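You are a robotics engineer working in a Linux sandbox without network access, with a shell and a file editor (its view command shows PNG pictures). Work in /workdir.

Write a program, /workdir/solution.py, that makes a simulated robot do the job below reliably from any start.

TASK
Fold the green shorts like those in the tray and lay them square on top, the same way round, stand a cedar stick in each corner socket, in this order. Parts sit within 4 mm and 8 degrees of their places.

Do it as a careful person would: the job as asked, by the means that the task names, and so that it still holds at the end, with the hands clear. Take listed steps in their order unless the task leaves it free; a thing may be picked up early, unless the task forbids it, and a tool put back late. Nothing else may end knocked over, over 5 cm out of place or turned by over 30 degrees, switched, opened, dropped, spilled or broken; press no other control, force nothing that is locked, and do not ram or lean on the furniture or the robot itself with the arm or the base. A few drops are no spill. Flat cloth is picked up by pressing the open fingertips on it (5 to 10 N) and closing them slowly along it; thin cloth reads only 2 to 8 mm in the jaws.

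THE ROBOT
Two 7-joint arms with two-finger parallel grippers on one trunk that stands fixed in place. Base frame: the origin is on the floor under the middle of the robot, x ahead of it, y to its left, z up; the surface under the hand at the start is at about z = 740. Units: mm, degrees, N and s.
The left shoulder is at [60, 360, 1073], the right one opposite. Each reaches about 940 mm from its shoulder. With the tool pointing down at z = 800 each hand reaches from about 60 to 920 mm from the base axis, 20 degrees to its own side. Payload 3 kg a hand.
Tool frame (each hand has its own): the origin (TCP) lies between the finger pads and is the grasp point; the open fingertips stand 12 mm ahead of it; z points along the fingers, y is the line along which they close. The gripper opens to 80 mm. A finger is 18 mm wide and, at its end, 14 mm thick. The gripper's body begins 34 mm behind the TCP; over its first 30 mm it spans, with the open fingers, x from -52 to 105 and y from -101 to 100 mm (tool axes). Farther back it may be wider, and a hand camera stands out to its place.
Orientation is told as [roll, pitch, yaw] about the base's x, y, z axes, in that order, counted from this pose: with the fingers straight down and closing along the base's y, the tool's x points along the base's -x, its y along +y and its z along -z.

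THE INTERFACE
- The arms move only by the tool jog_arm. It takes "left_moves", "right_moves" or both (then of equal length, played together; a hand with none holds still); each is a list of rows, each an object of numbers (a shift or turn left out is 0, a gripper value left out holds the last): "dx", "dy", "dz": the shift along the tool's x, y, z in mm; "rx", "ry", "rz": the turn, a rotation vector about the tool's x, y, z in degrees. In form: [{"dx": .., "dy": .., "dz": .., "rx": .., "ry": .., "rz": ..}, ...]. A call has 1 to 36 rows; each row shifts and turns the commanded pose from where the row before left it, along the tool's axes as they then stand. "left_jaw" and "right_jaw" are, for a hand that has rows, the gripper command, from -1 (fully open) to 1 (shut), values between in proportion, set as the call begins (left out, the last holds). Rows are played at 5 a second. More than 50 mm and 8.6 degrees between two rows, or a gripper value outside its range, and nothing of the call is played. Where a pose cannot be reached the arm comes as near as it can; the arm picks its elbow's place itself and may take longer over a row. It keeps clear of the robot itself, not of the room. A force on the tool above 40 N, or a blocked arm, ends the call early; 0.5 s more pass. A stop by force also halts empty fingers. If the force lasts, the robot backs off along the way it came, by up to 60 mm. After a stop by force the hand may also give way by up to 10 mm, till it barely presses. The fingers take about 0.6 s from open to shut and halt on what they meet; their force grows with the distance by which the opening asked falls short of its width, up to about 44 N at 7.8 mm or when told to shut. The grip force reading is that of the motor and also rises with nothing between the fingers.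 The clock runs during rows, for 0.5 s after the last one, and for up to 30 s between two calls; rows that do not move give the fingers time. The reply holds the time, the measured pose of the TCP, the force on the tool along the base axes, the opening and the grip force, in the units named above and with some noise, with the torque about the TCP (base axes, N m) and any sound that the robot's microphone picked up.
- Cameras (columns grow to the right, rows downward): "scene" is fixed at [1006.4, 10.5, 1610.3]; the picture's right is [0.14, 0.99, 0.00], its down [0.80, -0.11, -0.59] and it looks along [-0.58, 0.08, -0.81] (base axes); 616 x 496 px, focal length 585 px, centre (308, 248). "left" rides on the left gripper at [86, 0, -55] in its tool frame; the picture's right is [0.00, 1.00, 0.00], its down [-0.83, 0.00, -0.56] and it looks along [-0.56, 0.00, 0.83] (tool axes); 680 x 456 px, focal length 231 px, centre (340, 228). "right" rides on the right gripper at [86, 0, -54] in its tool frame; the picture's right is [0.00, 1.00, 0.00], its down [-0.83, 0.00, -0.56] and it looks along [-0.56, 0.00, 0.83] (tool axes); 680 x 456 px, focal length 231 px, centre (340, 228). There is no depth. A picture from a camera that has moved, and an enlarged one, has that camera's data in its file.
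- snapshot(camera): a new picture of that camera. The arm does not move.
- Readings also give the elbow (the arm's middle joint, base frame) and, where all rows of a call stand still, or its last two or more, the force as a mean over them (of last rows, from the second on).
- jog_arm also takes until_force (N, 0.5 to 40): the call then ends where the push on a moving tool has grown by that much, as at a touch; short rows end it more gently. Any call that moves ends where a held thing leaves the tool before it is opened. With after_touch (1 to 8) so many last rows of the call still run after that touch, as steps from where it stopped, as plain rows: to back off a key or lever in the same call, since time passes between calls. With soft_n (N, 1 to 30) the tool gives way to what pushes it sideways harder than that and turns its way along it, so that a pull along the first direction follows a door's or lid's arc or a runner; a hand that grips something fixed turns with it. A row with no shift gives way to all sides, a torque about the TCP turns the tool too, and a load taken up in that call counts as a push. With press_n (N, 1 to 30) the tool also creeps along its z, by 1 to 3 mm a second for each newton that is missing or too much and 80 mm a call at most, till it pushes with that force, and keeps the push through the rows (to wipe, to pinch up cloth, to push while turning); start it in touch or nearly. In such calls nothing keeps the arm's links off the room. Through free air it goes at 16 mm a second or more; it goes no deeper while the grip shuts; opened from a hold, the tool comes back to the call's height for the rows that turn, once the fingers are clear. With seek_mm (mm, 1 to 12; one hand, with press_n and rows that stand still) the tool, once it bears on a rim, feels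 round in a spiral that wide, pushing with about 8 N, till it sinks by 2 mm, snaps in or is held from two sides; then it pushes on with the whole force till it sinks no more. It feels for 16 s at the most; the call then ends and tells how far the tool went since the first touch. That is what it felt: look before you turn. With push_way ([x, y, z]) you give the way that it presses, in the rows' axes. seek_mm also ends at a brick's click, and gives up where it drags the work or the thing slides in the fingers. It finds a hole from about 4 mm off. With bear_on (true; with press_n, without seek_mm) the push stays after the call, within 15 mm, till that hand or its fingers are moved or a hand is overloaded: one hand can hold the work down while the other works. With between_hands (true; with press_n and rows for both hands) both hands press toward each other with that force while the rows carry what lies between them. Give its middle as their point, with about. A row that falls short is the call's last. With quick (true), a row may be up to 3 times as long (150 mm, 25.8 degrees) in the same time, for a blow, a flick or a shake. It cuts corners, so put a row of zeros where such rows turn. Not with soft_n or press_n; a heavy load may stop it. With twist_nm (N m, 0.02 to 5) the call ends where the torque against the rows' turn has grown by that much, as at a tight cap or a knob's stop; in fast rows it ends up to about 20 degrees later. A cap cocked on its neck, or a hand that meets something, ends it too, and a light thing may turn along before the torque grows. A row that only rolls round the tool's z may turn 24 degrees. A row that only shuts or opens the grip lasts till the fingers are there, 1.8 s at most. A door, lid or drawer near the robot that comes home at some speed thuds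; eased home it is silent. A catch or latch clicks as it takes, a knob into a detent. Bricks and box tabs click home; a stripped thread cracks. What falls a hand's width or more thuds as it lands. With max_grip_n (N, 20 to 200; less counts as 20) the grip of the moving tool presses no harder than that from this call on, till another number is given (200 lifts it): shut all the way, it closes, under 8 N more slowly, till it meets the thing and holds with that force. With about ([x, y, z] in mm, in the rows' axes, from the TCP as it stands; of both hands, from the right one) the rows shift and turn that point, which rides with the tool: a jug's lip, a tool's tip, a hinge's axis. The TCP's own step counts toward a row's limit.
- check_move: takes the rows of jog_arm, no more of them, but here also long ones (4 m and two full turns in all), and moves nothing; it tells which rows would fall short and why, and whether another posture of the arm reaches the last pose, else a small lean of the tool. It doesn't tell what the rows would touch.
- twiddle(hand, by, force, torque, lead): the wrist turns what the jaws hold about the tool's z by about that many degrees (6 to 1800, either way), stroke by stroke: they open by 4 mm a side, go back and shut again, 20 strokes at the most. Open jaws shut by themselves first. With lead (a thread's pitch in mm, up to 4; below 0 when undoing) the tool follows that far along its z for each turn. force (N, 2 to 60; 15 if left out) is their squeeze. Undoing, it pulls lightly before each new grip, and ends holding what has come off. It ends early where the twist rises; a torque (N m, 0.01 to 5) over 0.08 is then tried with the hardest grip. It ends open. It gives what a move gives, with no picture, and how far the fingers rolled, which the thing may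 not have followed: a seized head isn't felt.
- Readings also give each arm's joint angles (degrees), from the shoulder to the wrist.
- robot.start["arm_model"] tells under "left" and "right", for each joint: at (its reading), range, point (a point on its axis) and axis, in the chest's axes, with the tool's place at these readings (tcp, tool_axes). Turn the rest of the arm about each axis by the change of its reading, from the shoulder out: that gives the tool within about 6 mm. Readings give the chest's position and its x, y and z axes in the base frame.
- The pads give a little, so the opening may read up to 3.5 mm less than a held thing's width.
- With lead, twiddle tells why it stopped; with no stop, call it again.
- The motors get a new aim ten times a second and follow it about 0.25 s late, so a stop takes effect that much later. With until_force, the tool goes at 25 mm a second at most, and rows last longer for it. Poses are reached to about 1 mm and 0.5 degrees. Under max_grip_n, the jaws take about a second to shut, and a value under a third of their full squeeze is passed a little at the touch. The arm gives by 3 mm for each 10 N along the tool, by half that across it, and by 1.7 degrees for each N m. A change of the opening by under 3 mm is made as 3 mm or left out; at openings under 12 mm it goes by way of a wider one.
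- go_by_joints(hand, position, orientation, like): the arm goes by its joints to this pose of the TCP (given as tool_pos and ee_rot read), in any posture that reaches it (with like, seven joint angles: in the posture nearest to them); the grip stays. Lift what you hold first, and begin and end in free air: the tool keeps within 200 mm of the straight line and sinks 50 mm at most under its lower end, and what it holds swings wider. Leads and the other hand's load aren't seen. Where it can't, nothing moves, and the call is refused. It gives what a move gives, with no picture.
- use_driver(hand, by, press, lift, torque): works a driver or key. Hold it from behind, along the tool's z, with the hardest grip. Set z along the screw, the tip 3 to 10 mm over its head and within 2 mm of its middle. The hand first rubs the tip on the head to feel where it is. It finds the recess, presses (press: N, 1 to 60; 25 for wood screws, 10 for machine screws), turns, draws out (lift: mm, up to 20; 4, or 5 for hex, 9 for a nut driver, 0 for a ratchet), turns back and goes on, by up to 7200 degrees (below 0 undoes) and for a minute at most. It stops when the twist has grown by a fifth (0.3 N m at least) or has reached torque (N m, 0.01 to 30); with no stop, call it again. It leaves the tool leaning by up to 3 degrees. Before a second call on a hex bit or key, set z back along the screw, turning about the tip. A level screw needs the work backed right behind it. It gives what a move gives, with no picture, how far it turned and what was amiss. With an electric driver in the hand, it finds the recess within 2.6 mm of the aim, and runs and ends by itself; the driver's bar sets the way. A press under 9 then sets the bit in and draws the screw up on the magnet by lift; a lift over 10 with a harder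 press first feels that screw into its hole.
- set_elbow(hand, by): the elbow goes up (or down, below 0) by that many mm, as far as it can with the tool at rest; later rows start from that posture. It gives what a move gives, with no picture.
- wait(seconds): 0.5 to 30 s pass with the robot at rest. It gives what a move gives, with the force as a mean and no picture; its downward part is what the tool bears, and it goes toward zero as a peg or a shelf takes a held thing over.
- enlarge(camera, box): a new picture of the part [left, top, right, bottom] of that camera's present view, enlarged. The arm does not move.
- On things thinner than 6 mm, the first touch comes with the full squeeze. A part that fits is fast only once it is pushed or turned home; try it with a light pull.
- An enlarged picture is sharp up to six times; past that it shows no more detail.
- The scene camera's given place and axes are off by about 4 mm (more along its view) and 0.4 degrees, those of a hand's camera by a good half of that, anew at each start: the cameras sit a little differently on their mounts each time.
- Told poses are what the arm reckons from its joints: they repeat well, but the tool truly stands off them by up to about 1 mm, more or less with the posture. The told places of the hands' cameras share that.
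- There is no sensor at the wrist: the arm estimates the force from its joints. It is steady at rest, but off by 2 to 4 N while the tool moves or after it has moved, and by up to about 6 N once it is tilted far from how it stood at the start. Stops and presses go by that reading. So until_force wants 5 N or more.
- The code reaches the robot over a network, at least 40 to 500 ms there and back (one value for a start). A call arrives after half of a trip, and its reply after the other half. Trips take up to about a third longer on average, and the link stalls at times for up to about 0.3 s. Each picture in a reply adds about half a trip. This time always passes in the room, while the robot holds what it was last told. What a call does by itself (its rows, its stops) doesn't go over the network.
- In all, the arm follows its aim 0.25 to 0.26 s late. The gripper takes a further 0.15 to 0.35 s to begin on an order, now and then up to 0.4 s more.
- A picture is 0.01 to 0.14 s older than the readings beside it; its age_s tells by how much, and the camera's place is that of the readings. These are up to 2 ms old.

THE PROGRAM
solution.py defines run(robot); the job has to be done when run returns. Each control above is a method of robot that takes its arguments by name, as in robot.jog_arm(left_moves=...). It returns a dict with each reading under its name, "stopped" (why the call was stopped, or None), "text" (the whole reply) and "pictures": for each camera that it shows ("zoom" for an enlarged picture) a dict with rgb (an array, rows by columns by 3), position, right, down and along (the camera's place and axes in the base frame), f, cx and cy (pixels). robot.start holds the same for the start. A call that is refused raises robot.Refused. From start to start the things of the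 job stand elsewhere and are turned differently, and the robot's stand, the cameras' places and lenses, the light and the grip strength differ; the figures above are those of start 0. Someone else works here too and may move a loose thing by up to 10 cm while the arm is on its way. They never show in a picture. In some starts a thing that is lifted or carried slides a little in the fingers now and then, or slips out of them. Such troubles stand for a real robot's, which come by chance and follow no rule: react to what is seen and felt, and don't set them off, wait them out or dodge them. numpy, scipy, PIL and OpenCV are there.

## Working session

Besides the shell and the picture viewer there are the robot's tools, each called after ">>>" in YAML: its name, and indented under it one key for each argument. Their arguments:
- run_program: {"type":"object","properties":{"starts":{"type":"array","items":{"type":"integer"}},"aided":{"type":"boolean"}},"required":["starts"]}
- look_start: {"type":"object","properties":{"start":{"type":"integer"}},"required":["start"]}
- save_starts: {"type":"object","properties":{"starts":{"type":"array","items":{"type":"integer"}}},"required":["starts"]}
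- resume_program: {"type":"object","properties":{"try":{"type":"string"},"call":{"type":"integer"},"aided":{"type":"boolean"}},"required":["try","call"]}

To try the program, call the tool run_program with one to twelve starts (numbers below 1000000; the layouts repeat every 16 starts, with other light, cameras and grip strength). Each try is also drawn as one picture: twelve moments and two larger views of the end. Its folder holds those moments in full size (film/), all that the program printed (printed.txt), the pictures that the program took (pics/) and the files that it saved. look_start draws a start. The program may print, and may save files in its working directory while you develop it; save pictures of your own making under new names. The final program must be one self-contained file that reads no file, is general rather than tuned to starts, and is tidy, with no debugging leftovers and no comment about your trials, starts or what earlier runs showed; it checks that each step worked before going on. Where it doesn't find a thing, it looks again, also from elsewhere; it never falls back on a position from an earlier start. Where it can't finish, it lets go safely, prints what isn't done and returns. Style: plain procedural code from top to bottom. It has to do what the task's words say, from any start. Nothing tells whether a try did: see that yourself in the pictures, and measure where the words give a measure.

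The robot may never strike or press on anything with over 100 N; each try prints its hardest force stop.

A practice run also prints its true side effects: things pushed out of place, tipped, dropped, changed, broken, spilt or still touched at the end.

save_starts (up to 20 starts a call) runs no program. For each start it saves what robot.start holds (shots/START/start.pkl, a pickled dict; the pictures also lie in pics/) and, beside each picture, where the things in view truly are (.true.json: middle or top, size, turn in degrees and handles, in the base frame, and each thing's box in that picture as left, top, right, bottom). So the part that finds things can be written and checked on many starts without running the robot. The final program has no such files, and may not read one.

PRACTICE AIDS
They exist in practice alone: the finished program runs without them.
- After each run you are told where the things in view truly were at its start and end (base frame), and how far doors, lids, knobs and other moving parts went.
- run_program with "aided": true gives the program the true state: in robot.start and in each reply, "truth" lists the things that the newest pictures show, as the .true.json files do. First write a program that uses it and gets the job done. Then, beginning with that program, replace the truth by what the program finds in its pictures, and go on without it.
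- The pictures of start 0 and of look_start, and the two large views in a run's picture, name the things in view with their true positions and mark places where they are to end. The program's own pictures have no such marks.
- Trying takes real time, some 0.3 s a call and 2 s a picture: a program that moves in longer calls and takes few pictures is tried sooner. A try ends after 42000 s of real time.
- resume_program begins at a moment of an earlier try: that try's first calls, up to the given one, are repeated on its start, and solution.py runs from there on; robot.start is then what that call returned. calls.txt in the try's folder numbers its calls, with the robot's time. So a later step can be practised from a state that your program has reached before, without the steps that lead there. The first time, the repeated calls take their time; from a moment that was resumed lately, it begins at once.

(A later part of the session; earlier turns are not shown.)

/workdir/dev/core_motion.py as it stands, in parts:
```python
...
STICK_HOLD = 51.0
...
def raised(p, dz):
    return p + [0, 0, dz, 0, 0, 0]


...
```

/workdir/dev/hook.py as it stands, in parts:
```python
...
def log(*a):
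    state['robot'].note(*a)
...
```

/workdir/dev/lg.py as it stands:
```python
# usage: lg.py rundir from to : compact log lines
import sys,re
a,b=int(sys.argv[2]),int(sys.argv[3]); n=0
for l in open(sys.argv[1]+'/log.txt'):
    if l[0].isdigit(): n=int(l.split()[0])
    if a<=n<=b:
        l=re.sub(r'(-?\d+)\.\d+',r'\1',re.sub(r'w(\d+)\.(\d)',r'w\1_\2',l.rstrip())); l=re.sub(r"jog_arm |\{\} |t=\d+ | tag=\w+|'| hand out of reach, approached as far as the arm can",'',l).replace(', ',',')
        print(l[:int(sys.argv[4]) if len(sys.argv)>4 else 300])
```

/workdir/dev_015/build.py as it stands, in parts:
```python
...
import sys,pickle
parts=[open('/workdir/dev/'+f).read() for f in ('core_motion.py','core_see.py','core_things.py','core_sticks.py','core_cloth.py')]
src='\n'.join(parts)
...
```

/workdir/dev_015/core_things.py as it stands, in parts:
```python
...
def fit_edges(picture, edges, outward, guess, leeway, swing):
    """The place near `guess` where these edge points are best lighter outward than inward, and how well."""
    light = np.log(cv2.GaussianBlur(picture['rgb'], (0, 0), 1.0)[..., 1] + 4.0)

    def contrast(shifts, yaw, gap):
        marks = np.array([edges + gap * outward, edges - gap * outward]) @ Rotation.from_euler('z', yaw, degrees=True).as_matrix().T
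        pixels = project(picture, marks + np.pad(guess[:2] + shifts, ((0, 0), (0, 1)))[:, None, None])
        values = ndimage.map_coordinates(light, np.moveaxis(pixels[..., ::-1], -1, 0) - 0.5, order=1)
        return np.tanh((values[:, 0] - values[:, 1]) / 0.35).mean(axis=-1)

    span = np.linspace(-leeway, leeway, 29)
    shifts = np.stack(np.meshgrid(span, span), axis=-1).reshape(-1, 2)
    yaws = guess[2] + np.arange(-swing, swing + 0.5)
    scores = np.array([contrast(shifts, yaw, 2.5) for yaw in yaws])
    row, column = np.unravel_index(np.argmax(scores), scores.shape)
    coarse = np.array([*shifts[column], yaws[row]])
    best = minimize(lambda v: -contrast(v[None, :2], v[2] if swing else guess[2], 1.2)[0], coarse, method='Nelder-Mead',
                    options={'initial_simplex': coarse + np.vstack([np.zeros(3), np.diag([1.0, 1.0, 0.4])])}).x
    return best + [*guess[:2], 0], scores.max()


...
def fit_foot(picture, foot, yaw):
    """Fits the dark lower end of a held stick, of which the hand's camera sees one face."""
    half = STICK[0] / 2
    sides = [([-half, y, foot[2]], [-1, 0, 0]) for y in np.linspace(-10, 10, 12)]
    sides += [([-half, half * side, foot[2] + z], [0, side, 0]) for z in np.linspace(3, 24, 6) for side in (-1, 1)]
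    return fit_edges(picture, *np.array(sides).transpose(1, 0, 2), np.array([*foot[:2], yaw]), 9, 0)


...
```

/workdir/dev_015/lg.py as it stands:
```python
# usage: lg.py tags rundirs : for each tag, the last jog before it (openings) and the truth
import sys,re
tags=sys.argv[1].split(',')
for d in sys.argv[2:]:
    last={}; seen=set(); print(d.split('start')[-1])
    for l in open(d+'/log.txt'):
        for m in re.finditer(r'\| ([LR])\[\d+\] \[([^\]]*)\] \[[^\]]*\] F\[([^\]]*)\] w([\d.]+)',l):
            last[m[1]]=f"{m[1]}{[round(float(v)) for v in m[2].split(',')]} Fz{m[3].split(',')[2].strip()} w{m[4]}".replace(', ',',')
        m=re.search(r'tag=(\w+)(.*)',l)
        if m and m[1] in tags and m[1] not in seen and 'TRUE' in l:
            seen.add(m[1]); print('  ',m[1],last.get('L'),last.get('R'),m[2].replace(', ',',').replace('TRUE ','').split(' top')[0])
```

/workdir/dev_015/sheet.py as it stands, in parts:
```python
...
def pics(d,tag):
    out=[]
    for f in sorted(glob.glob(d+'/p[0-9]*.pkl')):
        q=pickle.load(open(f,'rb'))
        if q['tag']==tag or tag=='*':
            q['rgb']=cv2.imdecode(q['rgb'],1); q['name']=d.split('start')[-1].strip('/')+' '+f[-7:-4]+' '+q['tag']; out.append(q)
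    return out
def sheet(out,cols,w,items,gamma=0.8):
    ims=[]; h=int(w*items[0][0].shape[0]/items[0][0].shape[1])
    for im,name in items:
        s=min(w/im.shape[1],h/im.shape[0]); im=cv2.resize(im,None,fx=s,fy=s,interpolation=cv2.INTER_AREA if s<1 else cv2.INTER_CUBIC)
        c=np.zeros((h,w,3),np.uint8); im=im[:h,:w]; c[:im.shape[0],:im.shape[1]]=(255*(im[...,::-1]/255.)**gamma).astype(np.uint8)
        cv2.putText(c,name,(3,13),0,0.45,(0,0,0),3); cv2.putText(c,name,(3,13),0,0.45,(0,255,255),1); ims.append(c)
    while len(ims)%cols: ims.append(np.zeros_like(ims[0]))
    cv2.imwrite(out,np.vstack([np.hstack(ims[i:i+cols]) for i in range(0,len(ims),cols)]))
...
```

```bash
cd /workdir; for s in 0 2 3 4 6 7 8 9 10 11 12 15; do echo -n "$s: "; grep "^# edge" runs/016_start$s/log.txt | head -1 | tr '\n' ' '; grep "^# tray" runs/016_start$s/log.txt | head -1; done
```

```text
0: # edge -324.0 # tray [737.0, -150.3, 0.0] [[735.0, -150.0, 758.0]]
2: # edge -322.0 # tray [735.4, -250.7, -0.1] [[735.0, -250.0, 758.0]]
3: # edge -326.0 # tray [733.2, -299.4, 0.0] [[735.0, -300.0, 758.0]]
4: # edge -324.0 # tray [684.9, -200.3, 0.0] [[685.0, -200.0, 758.0]]
6: # edge -322.0 # tray [782.5, -299.6, -0.2] [[785.0, -300.0, 758.0]]
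7: # edge -322.0 # tray [687.4, -99.6, -0.0] [[685.0, -100.0, 758.0]]
8: # edge -326.0 # tray [782.7, -200.6, 0.2] [[785.0, -200.0, 758.0]]
9: # edge -322.0 # tray [539.0, -146.8, -0.1] [[535.0, -150.0, 758.0]]
10: # edge -324.0 # tray [632.6, -203.6, -0.1] [[635.0, -200.0, 758.0]]
11: # edge -324.0 # tray [586.0, -150.6, -0.2] [[585.0, -150.0, 758.0]]
12: # edge -322.0 # tray [787.2, -99.6, 0.0] [[785.0, -100.0, 758.0]]
15: # edge -326.0 # tray [636.1, -150.3, -0.1] [[635.0, -150.0, 758.0]]
```

```bash
cd /workdir && python - <<'E'
import sys; sys.path.insert(0,'dev')
from sheet import *
items=[]
for d in ('6','8','12','0'):
    ps=pics('runs/016_start'+d,'aim_at_socket')
    for p in ps[0:1]+ps[4:6]+ps[-2:-1]: items.append((p['rgb'],p['name']))
sheet('tmp/a.png',4,380,items)
E
for s in 0 2 3 4 7 8 9 10 11 12 15; do echo -n "$s: "; grep "^# aim" runs/016_start$s/log.txt | sed 's/.*\] \[/[/' | tr '\n' ' '; echo; done
```

```text
0: [-3.9, 2.4] [-1.0, 0.4] [0.6, 2.7] [-1.9, 1.0] 
2: [-0.8, 1.1] [-4.1, 0.9] [-2.2, 0.8] [-1.6, 1.3] 
3: [-0.4, -1.4] [0.1, -0.7] [-0.3, -1.9] [-0.4, -1.4] 
4: [-0.9, 1.3] [-2.6, 1.3] [-1.8, 1.3] [-0.4, 1.0] 
7: [-4.1, 0.3] [-1.8, 0.1] [-1.6, -0.2] [-1.0, 0.4] 
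8: [0.7, 0.4] [0.1, 1.5] [2.0, -1.1] [-0.7, 1.2] 
9: [-2.7, -1.5] [-1.4, -0.3] [-1.3, -0.5] [-0.9, -1.2] 
10: [-0.5, 0.2] [0.2, 0.6] [-1.2, 1.5] [-1.4, 1.7] 
11: [-1.1, -0.1] [0.1, -0.5] [-1.2, 0.4] [-2.1, -0.1] 
12: [-2.9, -0.9] [-4.6, -0.7] [-2.1, -1.3] [-2.9, -1.2] 
15: [-0.7, 0.1] [0.1, -0.5] [0.4, 0.5] [0.8, 3.7] 
```

View /workdir/tmp/a.png

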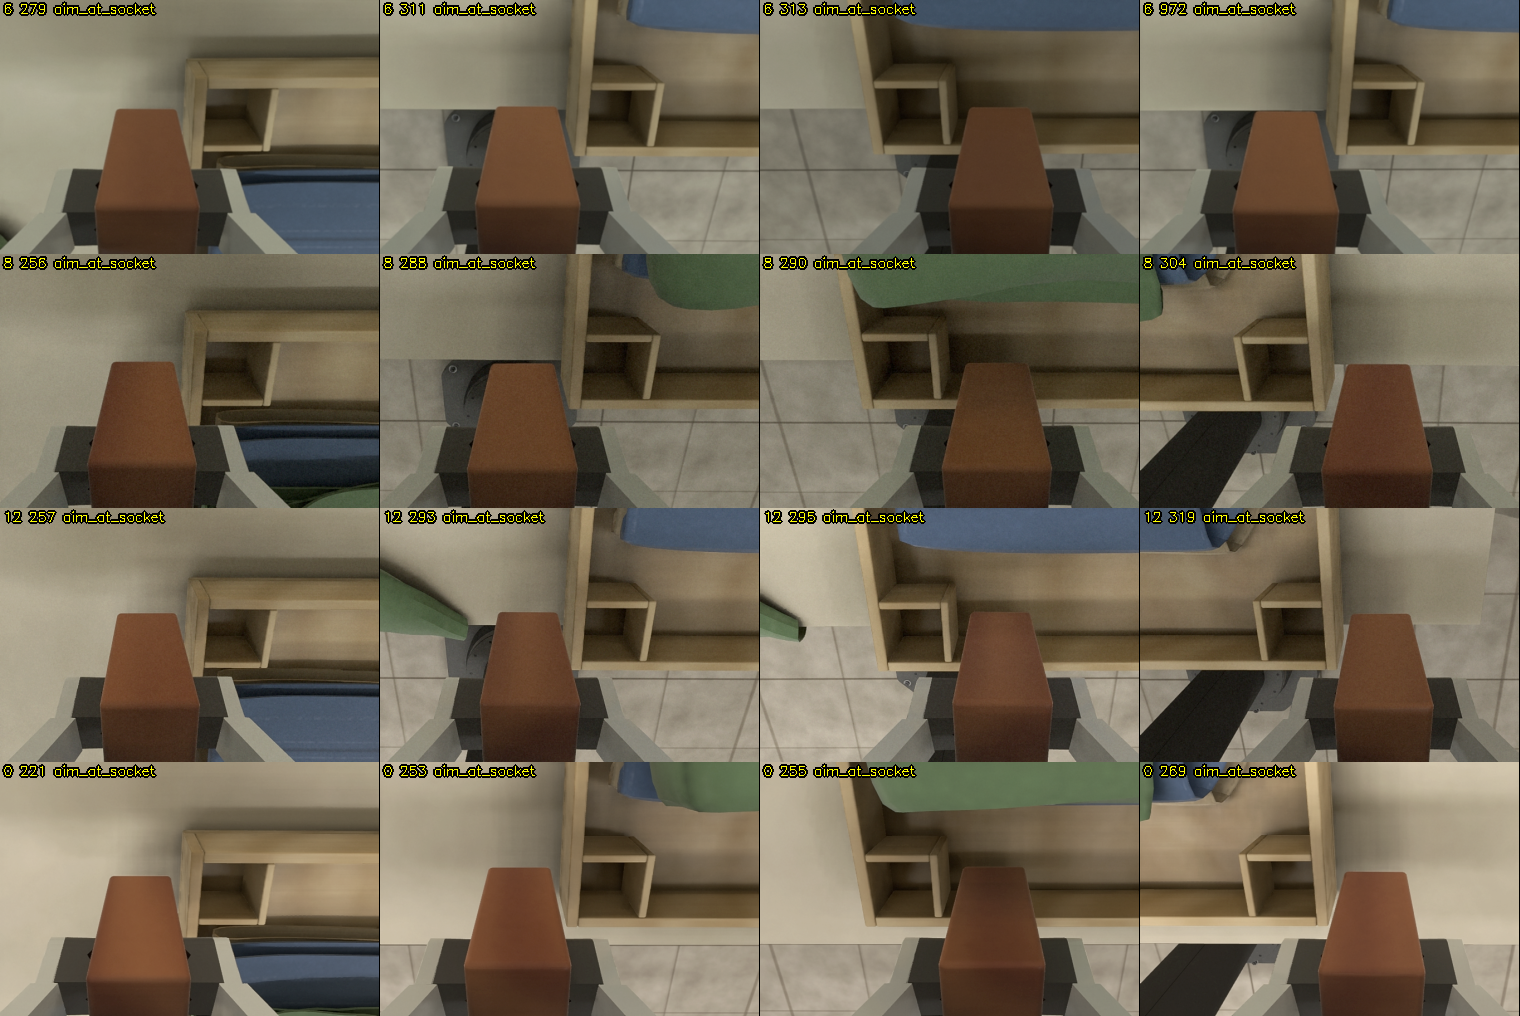

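```bash
cd /workdir && cat > tmp/foot2.py <<'E'
import sys; sys.path.insert(0,'dev')
from sheet import *
src='\n'.join(open('dev/'+f).read() for f in ('core_motion.py','core_see.py','core_things.py','core_sticks.py'))
src=src.replace("light = np.log(cv2.GaussianBlur(picture['rgb'], (0, 0), 1.0)[..., 1] + 4.0)","light = np.log(cv2.GaussianBlur(picture['rgb'], (0, 0), 1.0) + 4.0) @ MIX")
exec(src)
np.set_printoptions(precision=1,suppress=True,linewidth=200)
for d in (6,8,12,0,2,3,4,7,9,10,11,15):
    ps=pics(f'runs/016_start{d}','aim_at_socket')
    for p in ps[0::2][:6]:
        h=p['hands']['right']; foot=raised(h,-STICK_HOLD)[:3]
        out=[]
        for MIX in ([0,1,0],[0,0,1],[-0.5,0.5,0.5],[-1,1,0]):
            f,s=fit_foot(p,foot,h[3]); out+=[f[:2]-foot[:2],round(s,2)]
        print(p['name'][:7],*out)
E
python tmp/foot2.py
```

```text
6 279 a [-1.4  0. ] 0.95 [-1.3  0.1] 0.99 [-1.5  0.1] 0.96 [-1.5  0.1] 0.83
6 295 a [-0.5 -0.8] 0.95 [-0.6 -0.8] 0.99 [-0.5 -0.4] 0.96 [-0.4 -0.3] 0.86
6 311 a [-1.6  6.4] 0.68 [-1.5  6.1] 0.71 [-1.7  6.5] 0.65 [-1.1 -0.2] 0.83
6 334 a [-2.   7.2] 0.7 [-2.   7.5] 0.73 [-1.8  7.2] 0.66 [-1.8 -0.5] 0.84
6 369 a [-0.9  6.7] 0.68 [-1.1  6.6] 0.72 [-1.   6.7] 0.66 [-0.4 -0.4] 0.83
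6 392 a [-1.5  7.5] 0.68 [-1.6  7.7] 0.72 [-1.7 -1.4] 0.66 [-1.  0.] 0.84
8 256 a [-1.4  0.4] 0.94 [-1.4  0.5] 0.99 [-1.3  0.6] 0.96 [-1.2  0.7] 0.87
8 272 a [-2.3  1.6] 0.95 [-1.6  1.5] 0.99 [-1.8  1.2] 0.96 [-1.8  1.3] 0.85
8 288 a [-0.2 -1.2] 0.7 [-0.2 -1.1] 0.76 [-0.5  0.5] 0.69 [-1.8  0.7] 0.85
8 304 a [-3.   1.2] 0.98 [-3.   1.1] 1.0 [-3.   1.1] 0.98 [-2.8  1.2] 0.88
12 257  [-0.7 -0.9] 0.96 [-0.8 -0.9] 0.99 [-0.5 -0.9] 0.97 [-0.5 -1. ] 0.86
12 277  [-2.6  0.7] 0.96 [-2.4 -1. ] 0.99 [-2.4 -0.9] 0.96 [-2.4 -0.7] 0.86
12 293  [ 1.7 -0.3] 0.75 [ 1.6 -0.2] 0.82 [ 0.1 -0.2] 0.86 [ 0.4 -1.4] 0.82
12 319  [-0.4 -1.2] 0.88 [-0.2 -1.2] 0.97 [-0.2 -1.2] 0.93 [-0.2 -1.1] 0.8
0 221 a [-5.4  2.3] 0.97 [-5.5  2.4] 0.99 [-5.2  2.3] 0.97 [-5.1  2.2] 0.86
0 237 a [-2.4  0.4] 0.87 [-2.1  0.5] 0.95 [-1.9  1. ] 0.93 [-2.   1.4] 0.83
0 253 a [-0.5  2.7] 0.94 [-0.5  2.5] 0.99 [-0.2  2.3] 0.96 [0.  2.1] 0.87
0 269 a [-2.7  1. ] 0.96 [-2.6  1. ] 0.99 [-2.6  1.1] 0.96 [-2.3  1.3] 0.85
2 301 a [-0.3  1.1] 0.92 [-0.6  1.2] 0.98 [-0.5  1.2] 0.95 [-0.3  1.1] 0.83
2 317 a [-3.9  0.9] 0.93 [-4.   0.9] 0.98 [-4.  1.] 0.95 [-4.2  1.3] 0.84
2 333 a [-1.2  0.9] 0.94 [-1.2  0.9] 0.98 [-1.2  0.8] 0.96 [-1.   0.5] 0.86
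2 353 a [-1.3  1.3] 0.89 [-0.8  1.1] 0.97 [-0.9  1.2] 0.93 [-1.   1.2] 0.81
3 242 a [-2.5 -1.6] 0.96 [-2.5 -1.5] 0.99 [-2.5 -1.5] 0.96 [-2.9 -1.3] 0.86
3 271 a [-1.7 -0.7] 0.94 [-1.9 -1.2] 0.98 [-1.9 -1.1] 0.95 [-2. -1.] 0.84
3 287 a [-2.5 -1.9] 0.89 [-2.4 -2. ] 0.97 [-2.3 -1.9] 0.94 [-2.1 -2. ] 0.83
3 313 a [-2.5 -1.4] 0.98 [-2.5 -1.3] 0.99 [-2.2 -1.2] 0.98 [-2.1 -1.2] 0.88
4 289 a [-1.   1.3] 0.93 [-1.2  1.5] 0.98 [-1.2  1.4] 0.95 [-1.2  1.4] 0.84
4 305 a [-2.5  1.3] 0.89 [-2.7  1.2] 0.97 [-2.2  1. ] 0.92 [-2.2  1. ] 0.81
4 321 a [-1.8  1.3] 0.96 [-1.8  0.9] 0.99 [-1.8  0.8] 0.97 [-1.6  0.9] 0.85
4 337 a [-0.6  0.9] 0.95 [-0.6  1. ] 0.99 [-0.6  0.9] 0.96 [-0.6  0.9] 0.84
7 297 a [-2.7  0.2] 0.96 [-2.7  0.2] 0.99 [-2.6  0.1] 0.96 [-2.5 -0.1] 0.85
7 317 a [-0.6  0. ] 0.92 [-0.7 -0. ] 0.97 [-0.7  0.2] 0.94 [-0.7  0.3] 0.84
7 333 a [-0.5 -0.1] 0.97 [-0.7  0. ] 0.99 [-0.5 -0.2] 0.96 [-0.2 -0.3] 0.87
7 349 a [0.  0.4] 0.95 [-0.3  0.3] 0.98 [-0.3  0.3] 0.95 [-0.1  0.4] 0.83
9 271 a [-0.5 -1.5] 0.98 [-0.5 -1.5] 0.99 [-0.5 -1.5] 0.96 [-0.5 -1.6] 0.8
9 291 a [ 1.  -0.3] 0.97 [-0.1 -1.5] 0.99 [-0.1 -1.3] 0.95 [ 0.  -1.1] 0.79
9 307 a [ 0.9 -0.5] 0.93 [ 0.9 -0.5] 0.99 [ 1.2 -0.7] 0.96 [ 1.2 -0.9] 0.84
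9 333 a [ 1.  -1.1] 0.98 [ 1.  -1.1] 0.99 [ 1.  -1.1] 0.96 [ 1.  -1.1] 0.84
10 267  [-1.6  0.3] 0.88 [-1.6  0.5] 0.97 [-1.4  0.6] 0.93 [-1.4  1. ] 0.82
10 283  [-0.6  0.5] 0.91 [-0.7  0.6] 0.97 [-0.8  0.6] 0.94 [-1.2  1.2] 0.82
10 299  [-2.1  1.4] 0.94 [-2.   1.5] 0.99 [-2.1  1.4] 0.96 [-2.1  1.2] 0.83
10 315  [-2.4  1.7] 0.99 [-2.4  1.7] 1.0 [-2.3  1.7] 0.98 [-2.1  1.6] 0.87
11 289  [-2.7 -0.2] 0.91 [-2.3  0.1] 0.97 [-2.6  0.7] 0.93 [-2.2  0.5] 0.81
11 305  [-1.7 -0.6] 0.9 [-1.7 -0.3] 0.96 [-1.8  0. ] 0.93 [-1.8  0. ] 0.81
11 321  [-2.7  0.4] 0.97 [-2.7  0.4] 0.99 [-2.6  0.4] 0.97 [-2.3 -0.2] 0.84
11 337  [-3.7 -0.1] 0.97 [-3.6  0.6] 0.99 [-3.5  0.6] 0.97 [-3.   0.4] 0.84
15 196  [-3.3  0.1] 0.97 [-3.7  0.4] 0.99 [-3.7  0.4] 0.96 [-3.6  0.5] 0.84
15 212  [-2.5 -0.6] 0.83 [-3.1 -0.1] 0.95 [-3.   0.1] 0.92 [-2.9  0.4] 0.81
15 228  [-2.3  0.4] 0.93 [-2.3  0.4] 0.99 [-2.2  0.4] 0.96 [-2.2  0.2] 0.85
15 244  [-1.8  3.7] 0.93 [-2.4  0.3] 0.98 [-2.4  0.4] 0.95 [-2.4  0.5] 0.83
```

```bash
cd /workdir && grep -n "STOP" runs/016_start9/log.txt | cut -c1-420 | head; grep -n "<lay_doubled>" runs/016_start11/log.txt | cut -c1-330 | head -5; cat tmp/f10.py
```

```text
17:13 t=27.4 jog_arm <set_stick_down> {'until_force': 6} | R[25] [735.6, -457.4, 803.6] [0.2, 38.2, -89.9] F[-1.2, 1.5, 0.9] w27.0 q[-13, 51, -4, 81, 43, 66, 48] STOP stopped in row 3 (right hand): the force on the tool changed by as much as was a
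30:24 t=54.3 jog_arm <set_stick_down> {'until_force': 6} | R[25] [666.5, -456.0, 789.8] [0.0, 37.9, -90.1] F[-0.9, 3.2, 1.2] w28.1 q[-9, 43, -9, 99, 49, 62, 39] STOP stopped in row 9 (right hand): the force on the tool changed by as much as was a
43:35 t=77.9 jog_arm <set_stick_down> {'until_force': 6} | R[25] [735.5, -457.4, 790.5] [0.3, 14.0, -90.0] F[-0.8, 1.5, 1.5] w28.1 q[-2, 47, -10, 90, 29, 48, 60] STOP stopped in row 9 (right hand): the force on the tool changed by as much as was a
56:46 t=104.6 jog_arm <set_stick_down> {'until_force': 6} | R[25] [595.7, -456.5, 790.3] [0.2, 37.9, -89.7] F[-1.2, 3.4, 1.4] w28.1 q[-10, 35, -9, 114, 50, 58, 32] STOP stopped in row 9 (right hand): the force on the tool changed by as much as was a
69:57 t=130.1 jog_arm <set_stick_down> {'until_force': 6} | R[24] [526.4, -456.6, 801.5] [0.1, 38.0, -90.0] F[-1.3, 2.2, -0.2] w27.3 q[-13, 26, -8, 128, 50, 54, 28] STOP stopped in row 3 (right hand): the force on the tool changed by as much as was a
104:91 t=217.4 jog_arm <pinch_take_first_corner> {'press_n': 7, 'max_grip_n': 100, 'left_jaw': 1.0} | L[5] [545.7, 276.7, 752.4] [0.0, 0.0, -96.2] F[0.7, -2.1, 1.3] w4.1 q[3, 29, 4, 135, -8, 15, -79] STOP stopped in row 1 (left hand): the force on the tool passed its limit at 40 N (th
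214:187 t=539.5 jog_arm <tighten> {'until_force': 6} | L[5] [834.9, 441.8, 1104.0] [10.4, -11.1, -46.4] F[1.8, -6.4, 0.0] w4.9 q[-18, 35, 18, 67, -9, 62, -47] | R[5] [832.3, 126.9, 1106.1] [-41.4, -61.9, 70.9] F[-2.6, 5.6, -1.8] w2.0 q[23, 56, 8, 52, -66, 5, 41] STOP stopped in row 5 (left hand): the force on the tool changed by as much as was as
228:198 t=573.4 jog_arm <tighten> {'until_force': 6} | L[15] [720.3, 174.3, 1129.1] [-10.0, -0.5, 87.9] F[1.0, -4.9, -1.4] w4.9 q[-4, 19, 25, 89, -12, 64, 110] | R[15] [720.5, -298.3, 1131.3] [-10.0, 0.3, 89.9] F[-0.4, 4.5, 0.2] w2.6 q[-30, 16, 41, 95, -14, 62, -76] STOP stopped in row 8 (left hand): the force on the tool changed by as much as was as
278:244 t=702.9 jog_arm <tighten> {'until_force': 6} | L[3] [835.4, 444.4, 1104.7] [10.6, -10.4, -46.2] F[0.8, -4.3, -0.2] w3.8 q[-14, 35, 12, 67, -6, 63, -48] | R[3] [833.8, 125.1, 1106.4] [-34.2, -56.7, 63.9] F[-2.3, 4.6, -1.3] w6.1 q[24, 54, 9, 54, -49, 11, 23] STOP stopped in row 3 (left hand): the force on the tool changed by as much as was as
292:255 t=736.8 jog_arm <tighten> {'until_force': 6} | L[10] [721.3, 203.9, 1129.6] [-10.1, 0.0, 87.7] F[1.0, -5.2, -0.9] w4.1 q[4, 16, 11, 91, -5, 62, 104] | R[10] [722.3, -328.3, 1129.9] [-9.7, 0.1, 90.1] F[-1.8, 3.2, 1.3] w4.1 q[-17, 13, 22, 95, -6, 62, -83] STOP stopped in row 10 (left hand): the force on the tool changed by as much as was a
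179:152 t=435.7 jog_arm <lay_doubled> {} | L[17] [719.1, 182.7, 1128.6] [-10.1, -0.7, 88.3] F[1.4, -0.6, -0.2] w3.5 q[-5, 18, 24, 90, -12, 64, 110] | R[17] [718.1, -306.7, 1129.8] [-9.6, 0.2, 90.0] F[-1.2, -1.7, -0.4] w2.5 q[-6, 12, 12, 96, -4, 61, -82]
184:155 t=442.4 jog_arm <lay_doubled> {} | L[9] [892.4, 203.3, 1064.5] [-27.6, 2.2, 87.6] F[1.0, -2.7, 1.6] w3.2 q[0, 46, 17, 61, -19, 47, 107] | R[9] [892.6, -326.2, 1095.9] [-23.9, -0.5, 90.1] F[0.2, 1.2, 0.2] w2.5 q[-3, 43, 9, 58, -8, 54, -84]
185:156 t=442.4 snapshot <lay_doubled> {'camera': 'scene'} tag=lay_doubled TRUE H[[932, -379, 896], [939, 228, 857]] W[[842, 114, 819], [840, -248, 842]] N[879, -71, 815] top1093.0 open0.15
186:157 t=447.5 jog_arm <lay_doubled> {} | L[19] [517.8, 201.0, 769.8] [-10.2, -0.3, 88.2] F[3.6, -2.3, 2.3] w3.2 q[33, 26, -10, 143, 13, 1, 99] | R[19] [519.9, -325.0, 798.1] [-10.5, -0.1, 89.8] F[1.3, 0.3, 2.3] w2.8 q[0, 18, 0, 149, -17, 1, -71]
278:241 t=669.8 jog_arm <lay_doubled> {} | L[17] [719.0, 186.5, 1129.5] [-9.7, -0.3, 88.2] F[0.0, 0.3, -0.6] w3.2 q[66, 31, -65, 89, 29, 68, 86] | R[17] [717.9, -310.1, 1128.2] [-9.9, -0.1, 89.9] F[1.2, -1.8, -1.1] w4.5 q[-40, 18, 51, 96, -17, 62, -75]
import sys,os; sys.path.insert(0,'/workdir/dev'); os.makedirs('/workdir/tmp/fk',exist_ok=True); os.chdir('/workdir/tmp/fk')
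from fake import Fake
import cv2, numpy as np
src=open('/workdir/solution.py').read()
def poly(pts):
    m=np.zeros((1000,1000),np.uint8); cv2.fillPoly(m,[(np.array(pts)/2+[0,400]).astype(np.int32)],1); j,i=np.nonzero(m); return np.c_[i*2.,j*2.-800]
def caller(n=2):
    f=sys._getframe(n); out=[]
    while f: out.append(f.f_code.co_name); f=f.f_back
    return out
for k in map(int,sys.argv[1:]):
    ns={}; exec(src,ns); r=Fake(k); print('start',k); u=ns['unit']
    T=lambda n:[t for t in r.start['truth'] if t['name']==n]
    g=T('green shorts')[0]; tray=np.array([*T('storage tray')[0]['centre'][:2],0.]); edge=tray[0]-320
    sticks=[np.array([*t['centre'][:2],t['yaw']],float) for t in T('cedar stick')]
    W={'held':None,'last':''}
    oj=r.jog_arm
    def jog(**kw):
        c=[n for n in caller() if n in('survey','park_stick','slide_tray','find_tray','pick_up_shorts','take_first_corner','take_second_corner','lay_by_corners','spread_shorts','open_legs','take_side_seams','lay_doubled','fold_across','fold_along','inspect_fold','put_cloth_down','socket_stick','fill_sockets','run')][0]
        if c!=W['last']: print(' .'+c[:9],end=''); W['last']=c
        p0=ns['pose_of']('right'); out=oj(**kw); p1=np.array(out['right_tool_pos'])
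        if kw.get('right_jaw')==1 and W['held'] is None:
            near=[s for s in sticks if np.linalg.norm(s[:2]-p1[:2])<15]
            if c=='slide_tray':
                W['held']='tray'; r.r['left_grip_width']=r.r['right_grip_width']=28 if near else 6
            elif near and c in('park_stick','socket_stick'):
                W['held']=near[0]; r.r['right_grip_width']=28
        elif kw.get('right_jaw',1)<1: W['held']=None
        if W['held'] is not None:
            if kw.get('right_jaw')==1 and not isinstance(W['held'],str): r.r['right_grip_width']=28
            if isinstance(W['held'],str):
                d=p1[:2]-p0[:2]
                for s in sticks:
                    if (np.abs(s[:2]-tray[:2])<[200,175]).all(): s[:2]+=d
                tray[:2]+=d
            else:
                W['held'][:2]=p1[:2]; W['held'][2]+=out['right_ee_rot'][2]-p0[3]
        return dict(r.r)
    r.jog_arm=jog
    ns['pile_in']=lambda pic,c,rad:poly([tray[:2]+q for q in([133,150],[133,-150],[-133,-150],[-133,150])])
    ns['tray_in']=lambda pic,guess:tray.copy()
    ns['table_edge']=lambda pic,t:edge
    ns['sticks_in']=lambda pic:[s[:2].copy() for s in sticks]
    def stick_at(pic,xy):
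        s=min(sticks,key=lambda s:np.linalg.norm(s[:2]-xy)); return np.array([*s[:2],771.]),ns['Rotation'].from_euler('z',s[2],degrees=True).as_matrix()
    ns['stick_at']=stick_at
    ns['seated']=lambda pic,t,so:any(np.linalg.norm(s[:2]-tray[:2]-so)<8 for s in sticks)
    ns['fit_rims']=lambda pic,h,guess,a,b:(guess,1)
    ns['fit_foot']=lambda pic,foot,yaw:(foot,1)
    ns['patch_at']=lambda *a:1
    ns['fit_stick']=lambda pic,patch,st,h,l:(st,0)
    def cloth_in(pic,c,*a,**k):
        cs=caller(); c=np.array(c,float)
        if 'pick_up_shorts' in cs: c=np.array(g['centre'][:2]); return poly([c+[190,0],c+[0,100],c-[100,0],c-[0,100]])
        if 'take_first_corner' in cs: return poly([c-u(70)*150,c+u(20)*150,c+u(120)*150])
        if 'take_second_corner' in cs: return poly([c-u(70)*60,c+u(20)*150,c+u(120)*150])
        if 'spread_shorts' in cs: return poly([c+[-90,185],c+[-100,-185],c+[250,-280],c+[250,280]])
        if 'open_legs' in cs: return poly([c+[-235,185],c+[-235,-185],c+[220,-310],c+[220,310]])
        if 'fold_across' in cs: cnt[0]+=1; return poly([c+q for q in ([-135,262],[50,310],[55,210],[140-50*(cnt[0]==1),178],[135,-185],[50,-213],[45,-303],[-135,-267])])
        if 'inspect_fold' in cs: return ns['pile_in'](0,0,0)
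        return poly([c+[100,0],c+[0,100],c-[100,0],c-[0,100]])
    ns['cloth_in']=cloth_in; ns['G']=lambda:g; cnt=[0]
    def band(*a):
        cnt[0]+=1; return cnt[0]>1
    ns['band_between']=band
    ns['true']=lambda n:T(n)
    ns['AGAIN']=0; ns['LIMIT']=0
    if not os.environ.get('EXP'): ns['state']['exp']=1
    ns['run'](r); print(r.r['clock'])
```

```bash
cd /workdir && python dev/story.py runs/016_start{9,10,11,15,4,0,2,3,6,12,8,7}
```

```text
9: 0(6.7) 1(H24:4.1) 2(H17:7.5) 2(H35:7.2) 2(H13:7.5) 2(H28:4.9) sp605 wa335,141 W(W29:4.9 W24:2.0) sp314 ar187 S(5.2 2.6) sp472 X are not caught
    1(H13:6.1) 2(H30:3.8) sp605 wa345,163 W(W21:3.8 W30:6.7) sp319 ar200 S(4.1 4.1) sp532 X from a hand
10: 1(H28:3.6) 2(H20:4.8) sp602 wa446,94 2(H27:3.6) sp604 wa306,139 W(W64:6.6 W20:5.6) sp287 sp288 ar180 S(4.6 7.6) X from a hand
    1(H25:4.0) 2(H21:7.4) 2(H21:4.4) sp603 wa444,87 2(W44:6.8) sp605 wa189,134 2(H20:6.6) sp603 wa219,108 X not fall open
11: 0(8.0) 1(H28:3.2) 2(H26:3.8) sp606 wa359,179 W(W25:6.5 W23:8.0) ar203 S(3.5 3.0) sp529 sp532 db14,250,240,254,198,208 f(3.2) f(4.0) NEAT2,29,-10,11,29,1237 X on the pile
    0(3.2) 1(H19:4.0) 2(H23:3.2) sp606 wa359,176 W(W22:8.2 W25:6.0) ar207 S(3.2 4.5) sp527 sp530 sp532 db4,246,238,254,196,192 f(4.0) f(3.5) NEAT8,13,-14,13,20,2168 X not lie smooth
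15: 0(7.7) 1(H26:3.8) 2(H22:3.2) sp604 wa357,189 W(W22:6.4 W29:3.8) ar194 S(3.5 3.5) sp518 sp526 db8,248,240,240,194,202 f(2.6) f(8.6) NEAT9,9,-3,15,22,32
4: 1(H23:3.1) 2(H22:2.7) sp603 wa311,172 W(W28:6.5 W14:5.4) sp298 ar204 S(4.1 4.3) sp537 db12,264,249,252,188,196 f(2.5) f(4.0) NEAT13,16,-1,14,46,1114 X on the pile
    0(0.0) 0(3.6) 1(H27:4.0) 2(H100:3.8) sp602 wa329,164 W(W21:7.9 W44:7.4) sp311 ar213 S(4.1 4.9) sp534 db8,242,238,244,200,204 f(2.3) f(4.1) NEAT7,8,-17,16,25,1298 X on the pile
0: 0(7.5) 1(H12:5.3) 2(H21:7.8) 2(H32:5.4) sp604 wa348,168 W(W29:6.3 W27:4.2) sp321 ar204 S(2.6 4.2) sp538 sp543 db-4,232,230,234,200,194 s(3.2) sp530 sp532 db2,236,230,240,196,200 f(4.2) f(3.7) NEAT6,12,-10,14,22,94
2: 0(8.3) 1(H16:4.8) 2(H26:4.8) sp603 wa352,184 W(W30:4.8 W25:3.2) sp321 ar196 S(6.4 2.9) sp534 sp536 sp539 db0,254,236,255,186,192 f(2.6) f(4.8) NEAT6,15,-6,17,31,1749 X not lie smooth
    0(6.7) 1(H25:3.8) 2(H24:3.5) sp604 wa363,174 W(W23:7.7 W29:8.3) ar216 S(4.5 4.5) sp538 sp545 db0,232,234,236,192,200 s(3.5) sp532 sp535 sp536 db2,236,236,240,186,202 f(3.5) f(3.2) NEAT8,3,-8,13,22,0
3: 0(8.4) 1(H23:4.6) 2(H17:4.1) sp605 wa342,192 W(W25:4.9 W7:3.5) sp320 ar185 S(6.7 6.1) sp521 db8,230,226,228,222,198 s(9.9) sp523 sp527 db4,228,218,228,208,198 s(4.6) sp514 db8,232,217,230,202,200 X lie evenly doubled
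6: 0(9.5) 1(H25:7.8) 2(W79:4.4) sp604 wa338,152 W(W24:8.5 W42:4.8) sp315 sp316 sp317 ar169 X not lie flat
    0(4.8) 1(H90:6.5) X to the cloth
    1(W25:6.5) X to the cloth
    1(H28:32.0) 2(W22:6.1) sp605 wa241,150 2(H20:9.5) X to the cloth
12: 0(8.7) 1(H17:4.5) 2(H16:6.3) sp604 wa339,175 W(W27:5.4 W29:3.0) sp319 sp320 sp320 ar197 S(7.2 4.2) sp530 db6,254,236,259,192,194 f(3.6) f(3.3) NEAT1,6,-5,16,37,1621 X on the pile
    0(7.5) 1(H30:8.1) X to the cloth
    0(8.4) X from a hand
8: 0(7.5) 1(H22:3.1) 2(H25:0.0) 2(H24:0.0) 2(H24:0.0) X is not caught
    1(H22:3.4) 2(W20:4.8) sp605 wa158,116 2(H82:5.1) sp580 sp604 wa363,140 W(W22:4.4 W28:4.8) ar195 S(2.7 4.1) sp530 sp534 db0,242,245,242,190,196 f(2.0) f(3.7) NEAT13,9,-5,13,25,0
7: 0(5.4) 1(H26:3.7) 2(H29:4.8) sp602 wa363,189 W(W29:4.8 W24:4.8) ar205 S(4.1 4.1) sp539 sp547 db10,256,244,262,196,196 f(3.4) f(5.4) NEAT2,4,0,14,36,1281 X on the pile
    0(4.8) 1(H14:3.4) 2(H27:4.1) sp605 wa351,176 W(W25:6.5 W32:8.2) sp321 ar216 S(4.1 4.4) sp536 db4,242,234,250,188,190 f(3.4) f(4.8) NEAT8,14,-12,16,29,1542 X not lie smooth
```

```bash
cd /workdir && python dev/lg.py runs/016_start9 254 260 420; echo; python dev/lg.py runs/016_start10 150 200 260 | grep -n "STOP\|AGAIN\|!!" ; grep -n "AGAIN" runs/016_start{6,8,10,12}/log.txt; cat dev/fake.py
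```

```text
254 <lay_doubled> | L[17] [720,172,1129] [-10,-0,88] F[1,-2,-0] w4_1 q[6,17,11,89,-7,63,108] | R[17] [721,-297,1129] [-9,0,90] F[-0,2,-0] w4_1 q[-15,14,23,94,-8,62,-79]
255 <tighten> {until_force: 6} | L[10] [721,203,1129] [-10,0,87] F[1,-5,-0] w4_1 q[4,16,11,91,-5,62,104] | R[10] [722,-328,1129] [-9,0,90] F[-1,3,1] w4_1 q[-17,13,22,95,-6,62,-83] STOP stopped in row 10 (left hand): the force on the tool changed by as much as was a
# span 532 4
256 <lay_doubled> | L[9] [875,202,1072] [-26,2,87] F[2,-2,0] w4_1 q[6,41,7,67,-9,45,104] | R[9] [873,-326,1099] [-22,-0,90] F[-8,2,-1] w4_1 q[-9,40,18,64,-15,54,-80] STOP stopped in row 7 (right hand): the force on the tool passed its limit at 212 N (
# AGAIN the cloth slipped from a hand
257 <put_cloth_down> {right_jaw: -0} | R[1] [873,-327,1100] [-22,-0,90] F[-4,-1,0] w60_0 q[-9,40,19,64,-15,54,-81]
258 <put_cloth_down> | R[8] [609,-319,1000] [0,0,60] F[-1,1,1] w60_0 q[-14,5,18,123,-2,52,-54]
259 <put_cloth_down> | L[21] [600,190,850] [0,0,70] F[0,-2,1] w3_8 q[6,23,10,123,-7,34,92]
260 <put_cloth_down> {left_jaw: -0} | L[1] [600,190,850] [0,0,70] F[0,-2,1] w60_3 q[6,23,10,123,-7,34,92]

6:155 <tighten> {until_force: 6} | L[8] [836,429,1106] [10,-10,-45] F[-0,-2,0] w6_0 q[-6,34,2,67,0,62,-49] | R[8] [834,141,1105] [-39,-62,69] F[1,3,-0] w3_8 q[35,58,-9,52,-25,0,15] STOP stopped in row 5 (left hand): the force on the tool changed by as much as wa
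8:156 <tighten> {until_force: 6} | L[6] [836,429,1106] [10,-10,-46] F[-0,-3,0] w6_0 q[-7,35,2,67,0,62,-50] | R[6] [834,140,1104] [-39,-62,69] F[1,4,0] w3_8 q[35,58,-9,53,-25,0,16] STOP stopped in row 3 (right hand): the force on the tool changed by as much as wa
22:167 <tighten> {until_force: 6} | L[16] [711,191,1131] [-10,0,88] F[1,0,1] w0_0 q[15,14,0,92,-2,62,103] | R[16] [710,-308,1129] [-10,0,89] F[0,-0,-1] w4_4 q[4,10,0,98,-1,60,-84] STOP stopped in row 10 (left hand): the held thing left the tool; the commanded pos
23:# AGAIN the cloth slipped from a hand
runs/016_start6/log.txt:180:# AGAIN the shorts do not lie flat
runs/016_start6/log.txt:213:# AGAIN a hand cannot get to the cloth
runs/016_start6/log.txt:242:# AGAIN a hand cannot get to the cloth
runs/016_start6/log.txt:302:# AGAIN a hand cannot get to the cloth
runs/016_start8/log.txt:161:# AGAIN the cloth is not caught
runs/016_start10/log.txt:199:# AGAIN the cloth slipped from a hand
runs/016_start10/log.txt:291:# AGAIN the shorts do not fall open
runs/016_start12/log.txt:235:# AGAIN the shorts do not lie square on the pile
runs/016_start12/log.txt:264:# AGAIN a hand cannot get to the cloth
runs/016_start12/log.txt:283:# AGAIN the cloth slipped from a hand
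# kinematic stand-in: checks rows, reach and joint limits offline (no physics)
import sys,pickle,json,numpy as np,os
sys.path.insert(0,'/workdir/dev'); import kin
from scipy.spatial.transform import Rotation as Rot
class Refused(Exception): pass
class Fake:
    Refused=Refused
    def __init__(s,k):
        s.start=pickle.load(open(f'/workdir/shots/{k}/start.pkl','rb')); th={}
        for c in ('scene','left','right'):
            for t in json.load(open(f'/workdir/shots/{k}/pics/000_{c}.true.json'))['things']: th[(t['name'],tuple(t['centre']))]=t
        s.start['truth']=list(th.values()); s.r=dict(s.start); s.r['pictures']={}
        s.q={h:np.array(s.start[h+'_joint angles']) for h in ('left','right')}
    def jog_arm(s,**kw):
        n=0; Q={h:[] for h in ('left','right')}
        for h in ('left','right'):
            if h+'_moves' not in kw: continue
            p=np.array(s.r[h+'_tool_pos'],float); R=Rot.from_euler('xyz',s.r[h+'_ee_rot'],degrees=True).as_matrix()@np.diag([-1.,1,-1]); worst=(0,0); n=len(kw[h+'_moves']); assert 1<=n<=36
            for row in kw[h+'_moves']:
                d=np.array([row.get(k,0) for k in('dx','dy','dz')]); w=np.array([row.get(k,0) for k in('rx','ry','rz')],float)
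                assert np.linalg.norm(d)<=50 and (np.linalg.norm(w)<=8.6 or (abs(w[2])<=24 and not w[:2].any() and not d.any())),row
                p=p+R@d; R=R@Rot.from_rotvec(w,degrees=True).as_matrix()
                s.q[h],e,a=kin.ik(h,p,R,s.q[h],iters=40); worst=max(worst,(round(e),round(a))); Q[h].append(s.q[h])
            if worst[0]>2 or worst[1]>1: print('   SHORT',h,worst,p.round(),s.q[h].round())
            s.r[h+'_tool_pos']=p.round(1).tolist(); s.r[h+'_ee_rot']=Rot.from_matrix(R@np.diag([-1.,1,-1])).as_euler('xyz',degrees=True).round(2).tolist(); s.r[h+'_joint angles']=s.q[h].tolist()
            if h+'_jaw' in kw: s.r[h+'_grip_width']=max(3,(1-kw[h+'_jaw'])*40)
        g=min((gap(*[Q[h][i] if Q[h] else s.q[h] for h in Q]),i) for i in range(n))
        if g[0]<25: print('   CLOSE',g,n,s.r['left_tool_pos'],s.r['right_tool_pos'])
        s.r['clock']=round(s.r['clock']+n*.2+.8,1); return dict(s.r)
    def go_by_joints(s,hand,position,orientation,like):
        print('   BYJOINTS',hand,np.round(position),s.q[hand].round())
        s.q[hand],e,a=kin.ik(hand,np.array(position),Rot.from_euler('xyz',orientation,degrees=True).as_matrix()@np.diag([-1.,1,-1]),like)
        s.r[hand+'_tool_pos']=position; s.r[hand+'_ee_rot']=orientation; s.r[hand+'_joint angles']=s.q[hand].tolist(); return dict(s.r)
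    def snapshot(s,camera):
        s.r['clock']=round(s.r['clock']+.4,1); return dict(s.r,pictures={camera:s.start['pictures'][camera]})
    def enlarge(s,camera,box):
        s.r['clock']=round(s.r['clock']+.4,1); return dict(s.r,pictures={'zoom':dict(s.start['pictures'][camera],position=np.array(s.r[camera+'_tool_pos'])+[80,0,60])})

def balls(h,q):
    x,R,P,A=kin.fk(h,q,True); out=[]
    for a,b,r in ((P[1],P[3],65),(P[3],P[5],58),(P[5],P[6],52),(x-R[:,2]*250,x-R[:,2]*110,48),(x-R[:,2]*66-R[:,1]*72,x-R[:,2]*66+R[:,1]*72,33),(x-R[:,2]*70,x-R[:,2]*70+R[:,0]*85,25),(x,x-R[:,2]*40,18)):
        out+=[[*(a+(b-a)*t),r] for t in np.linspace(0,1,9)]
    return np.array(out)
def gap(ql,qr):
    a,b=balls('left',ql),balls('right',qr); return round((np.linalg.norm(a[:,None,:3]-b[None,:,:3],axis=2)-a[:,None,3]-b[None,:,3]).min())
```

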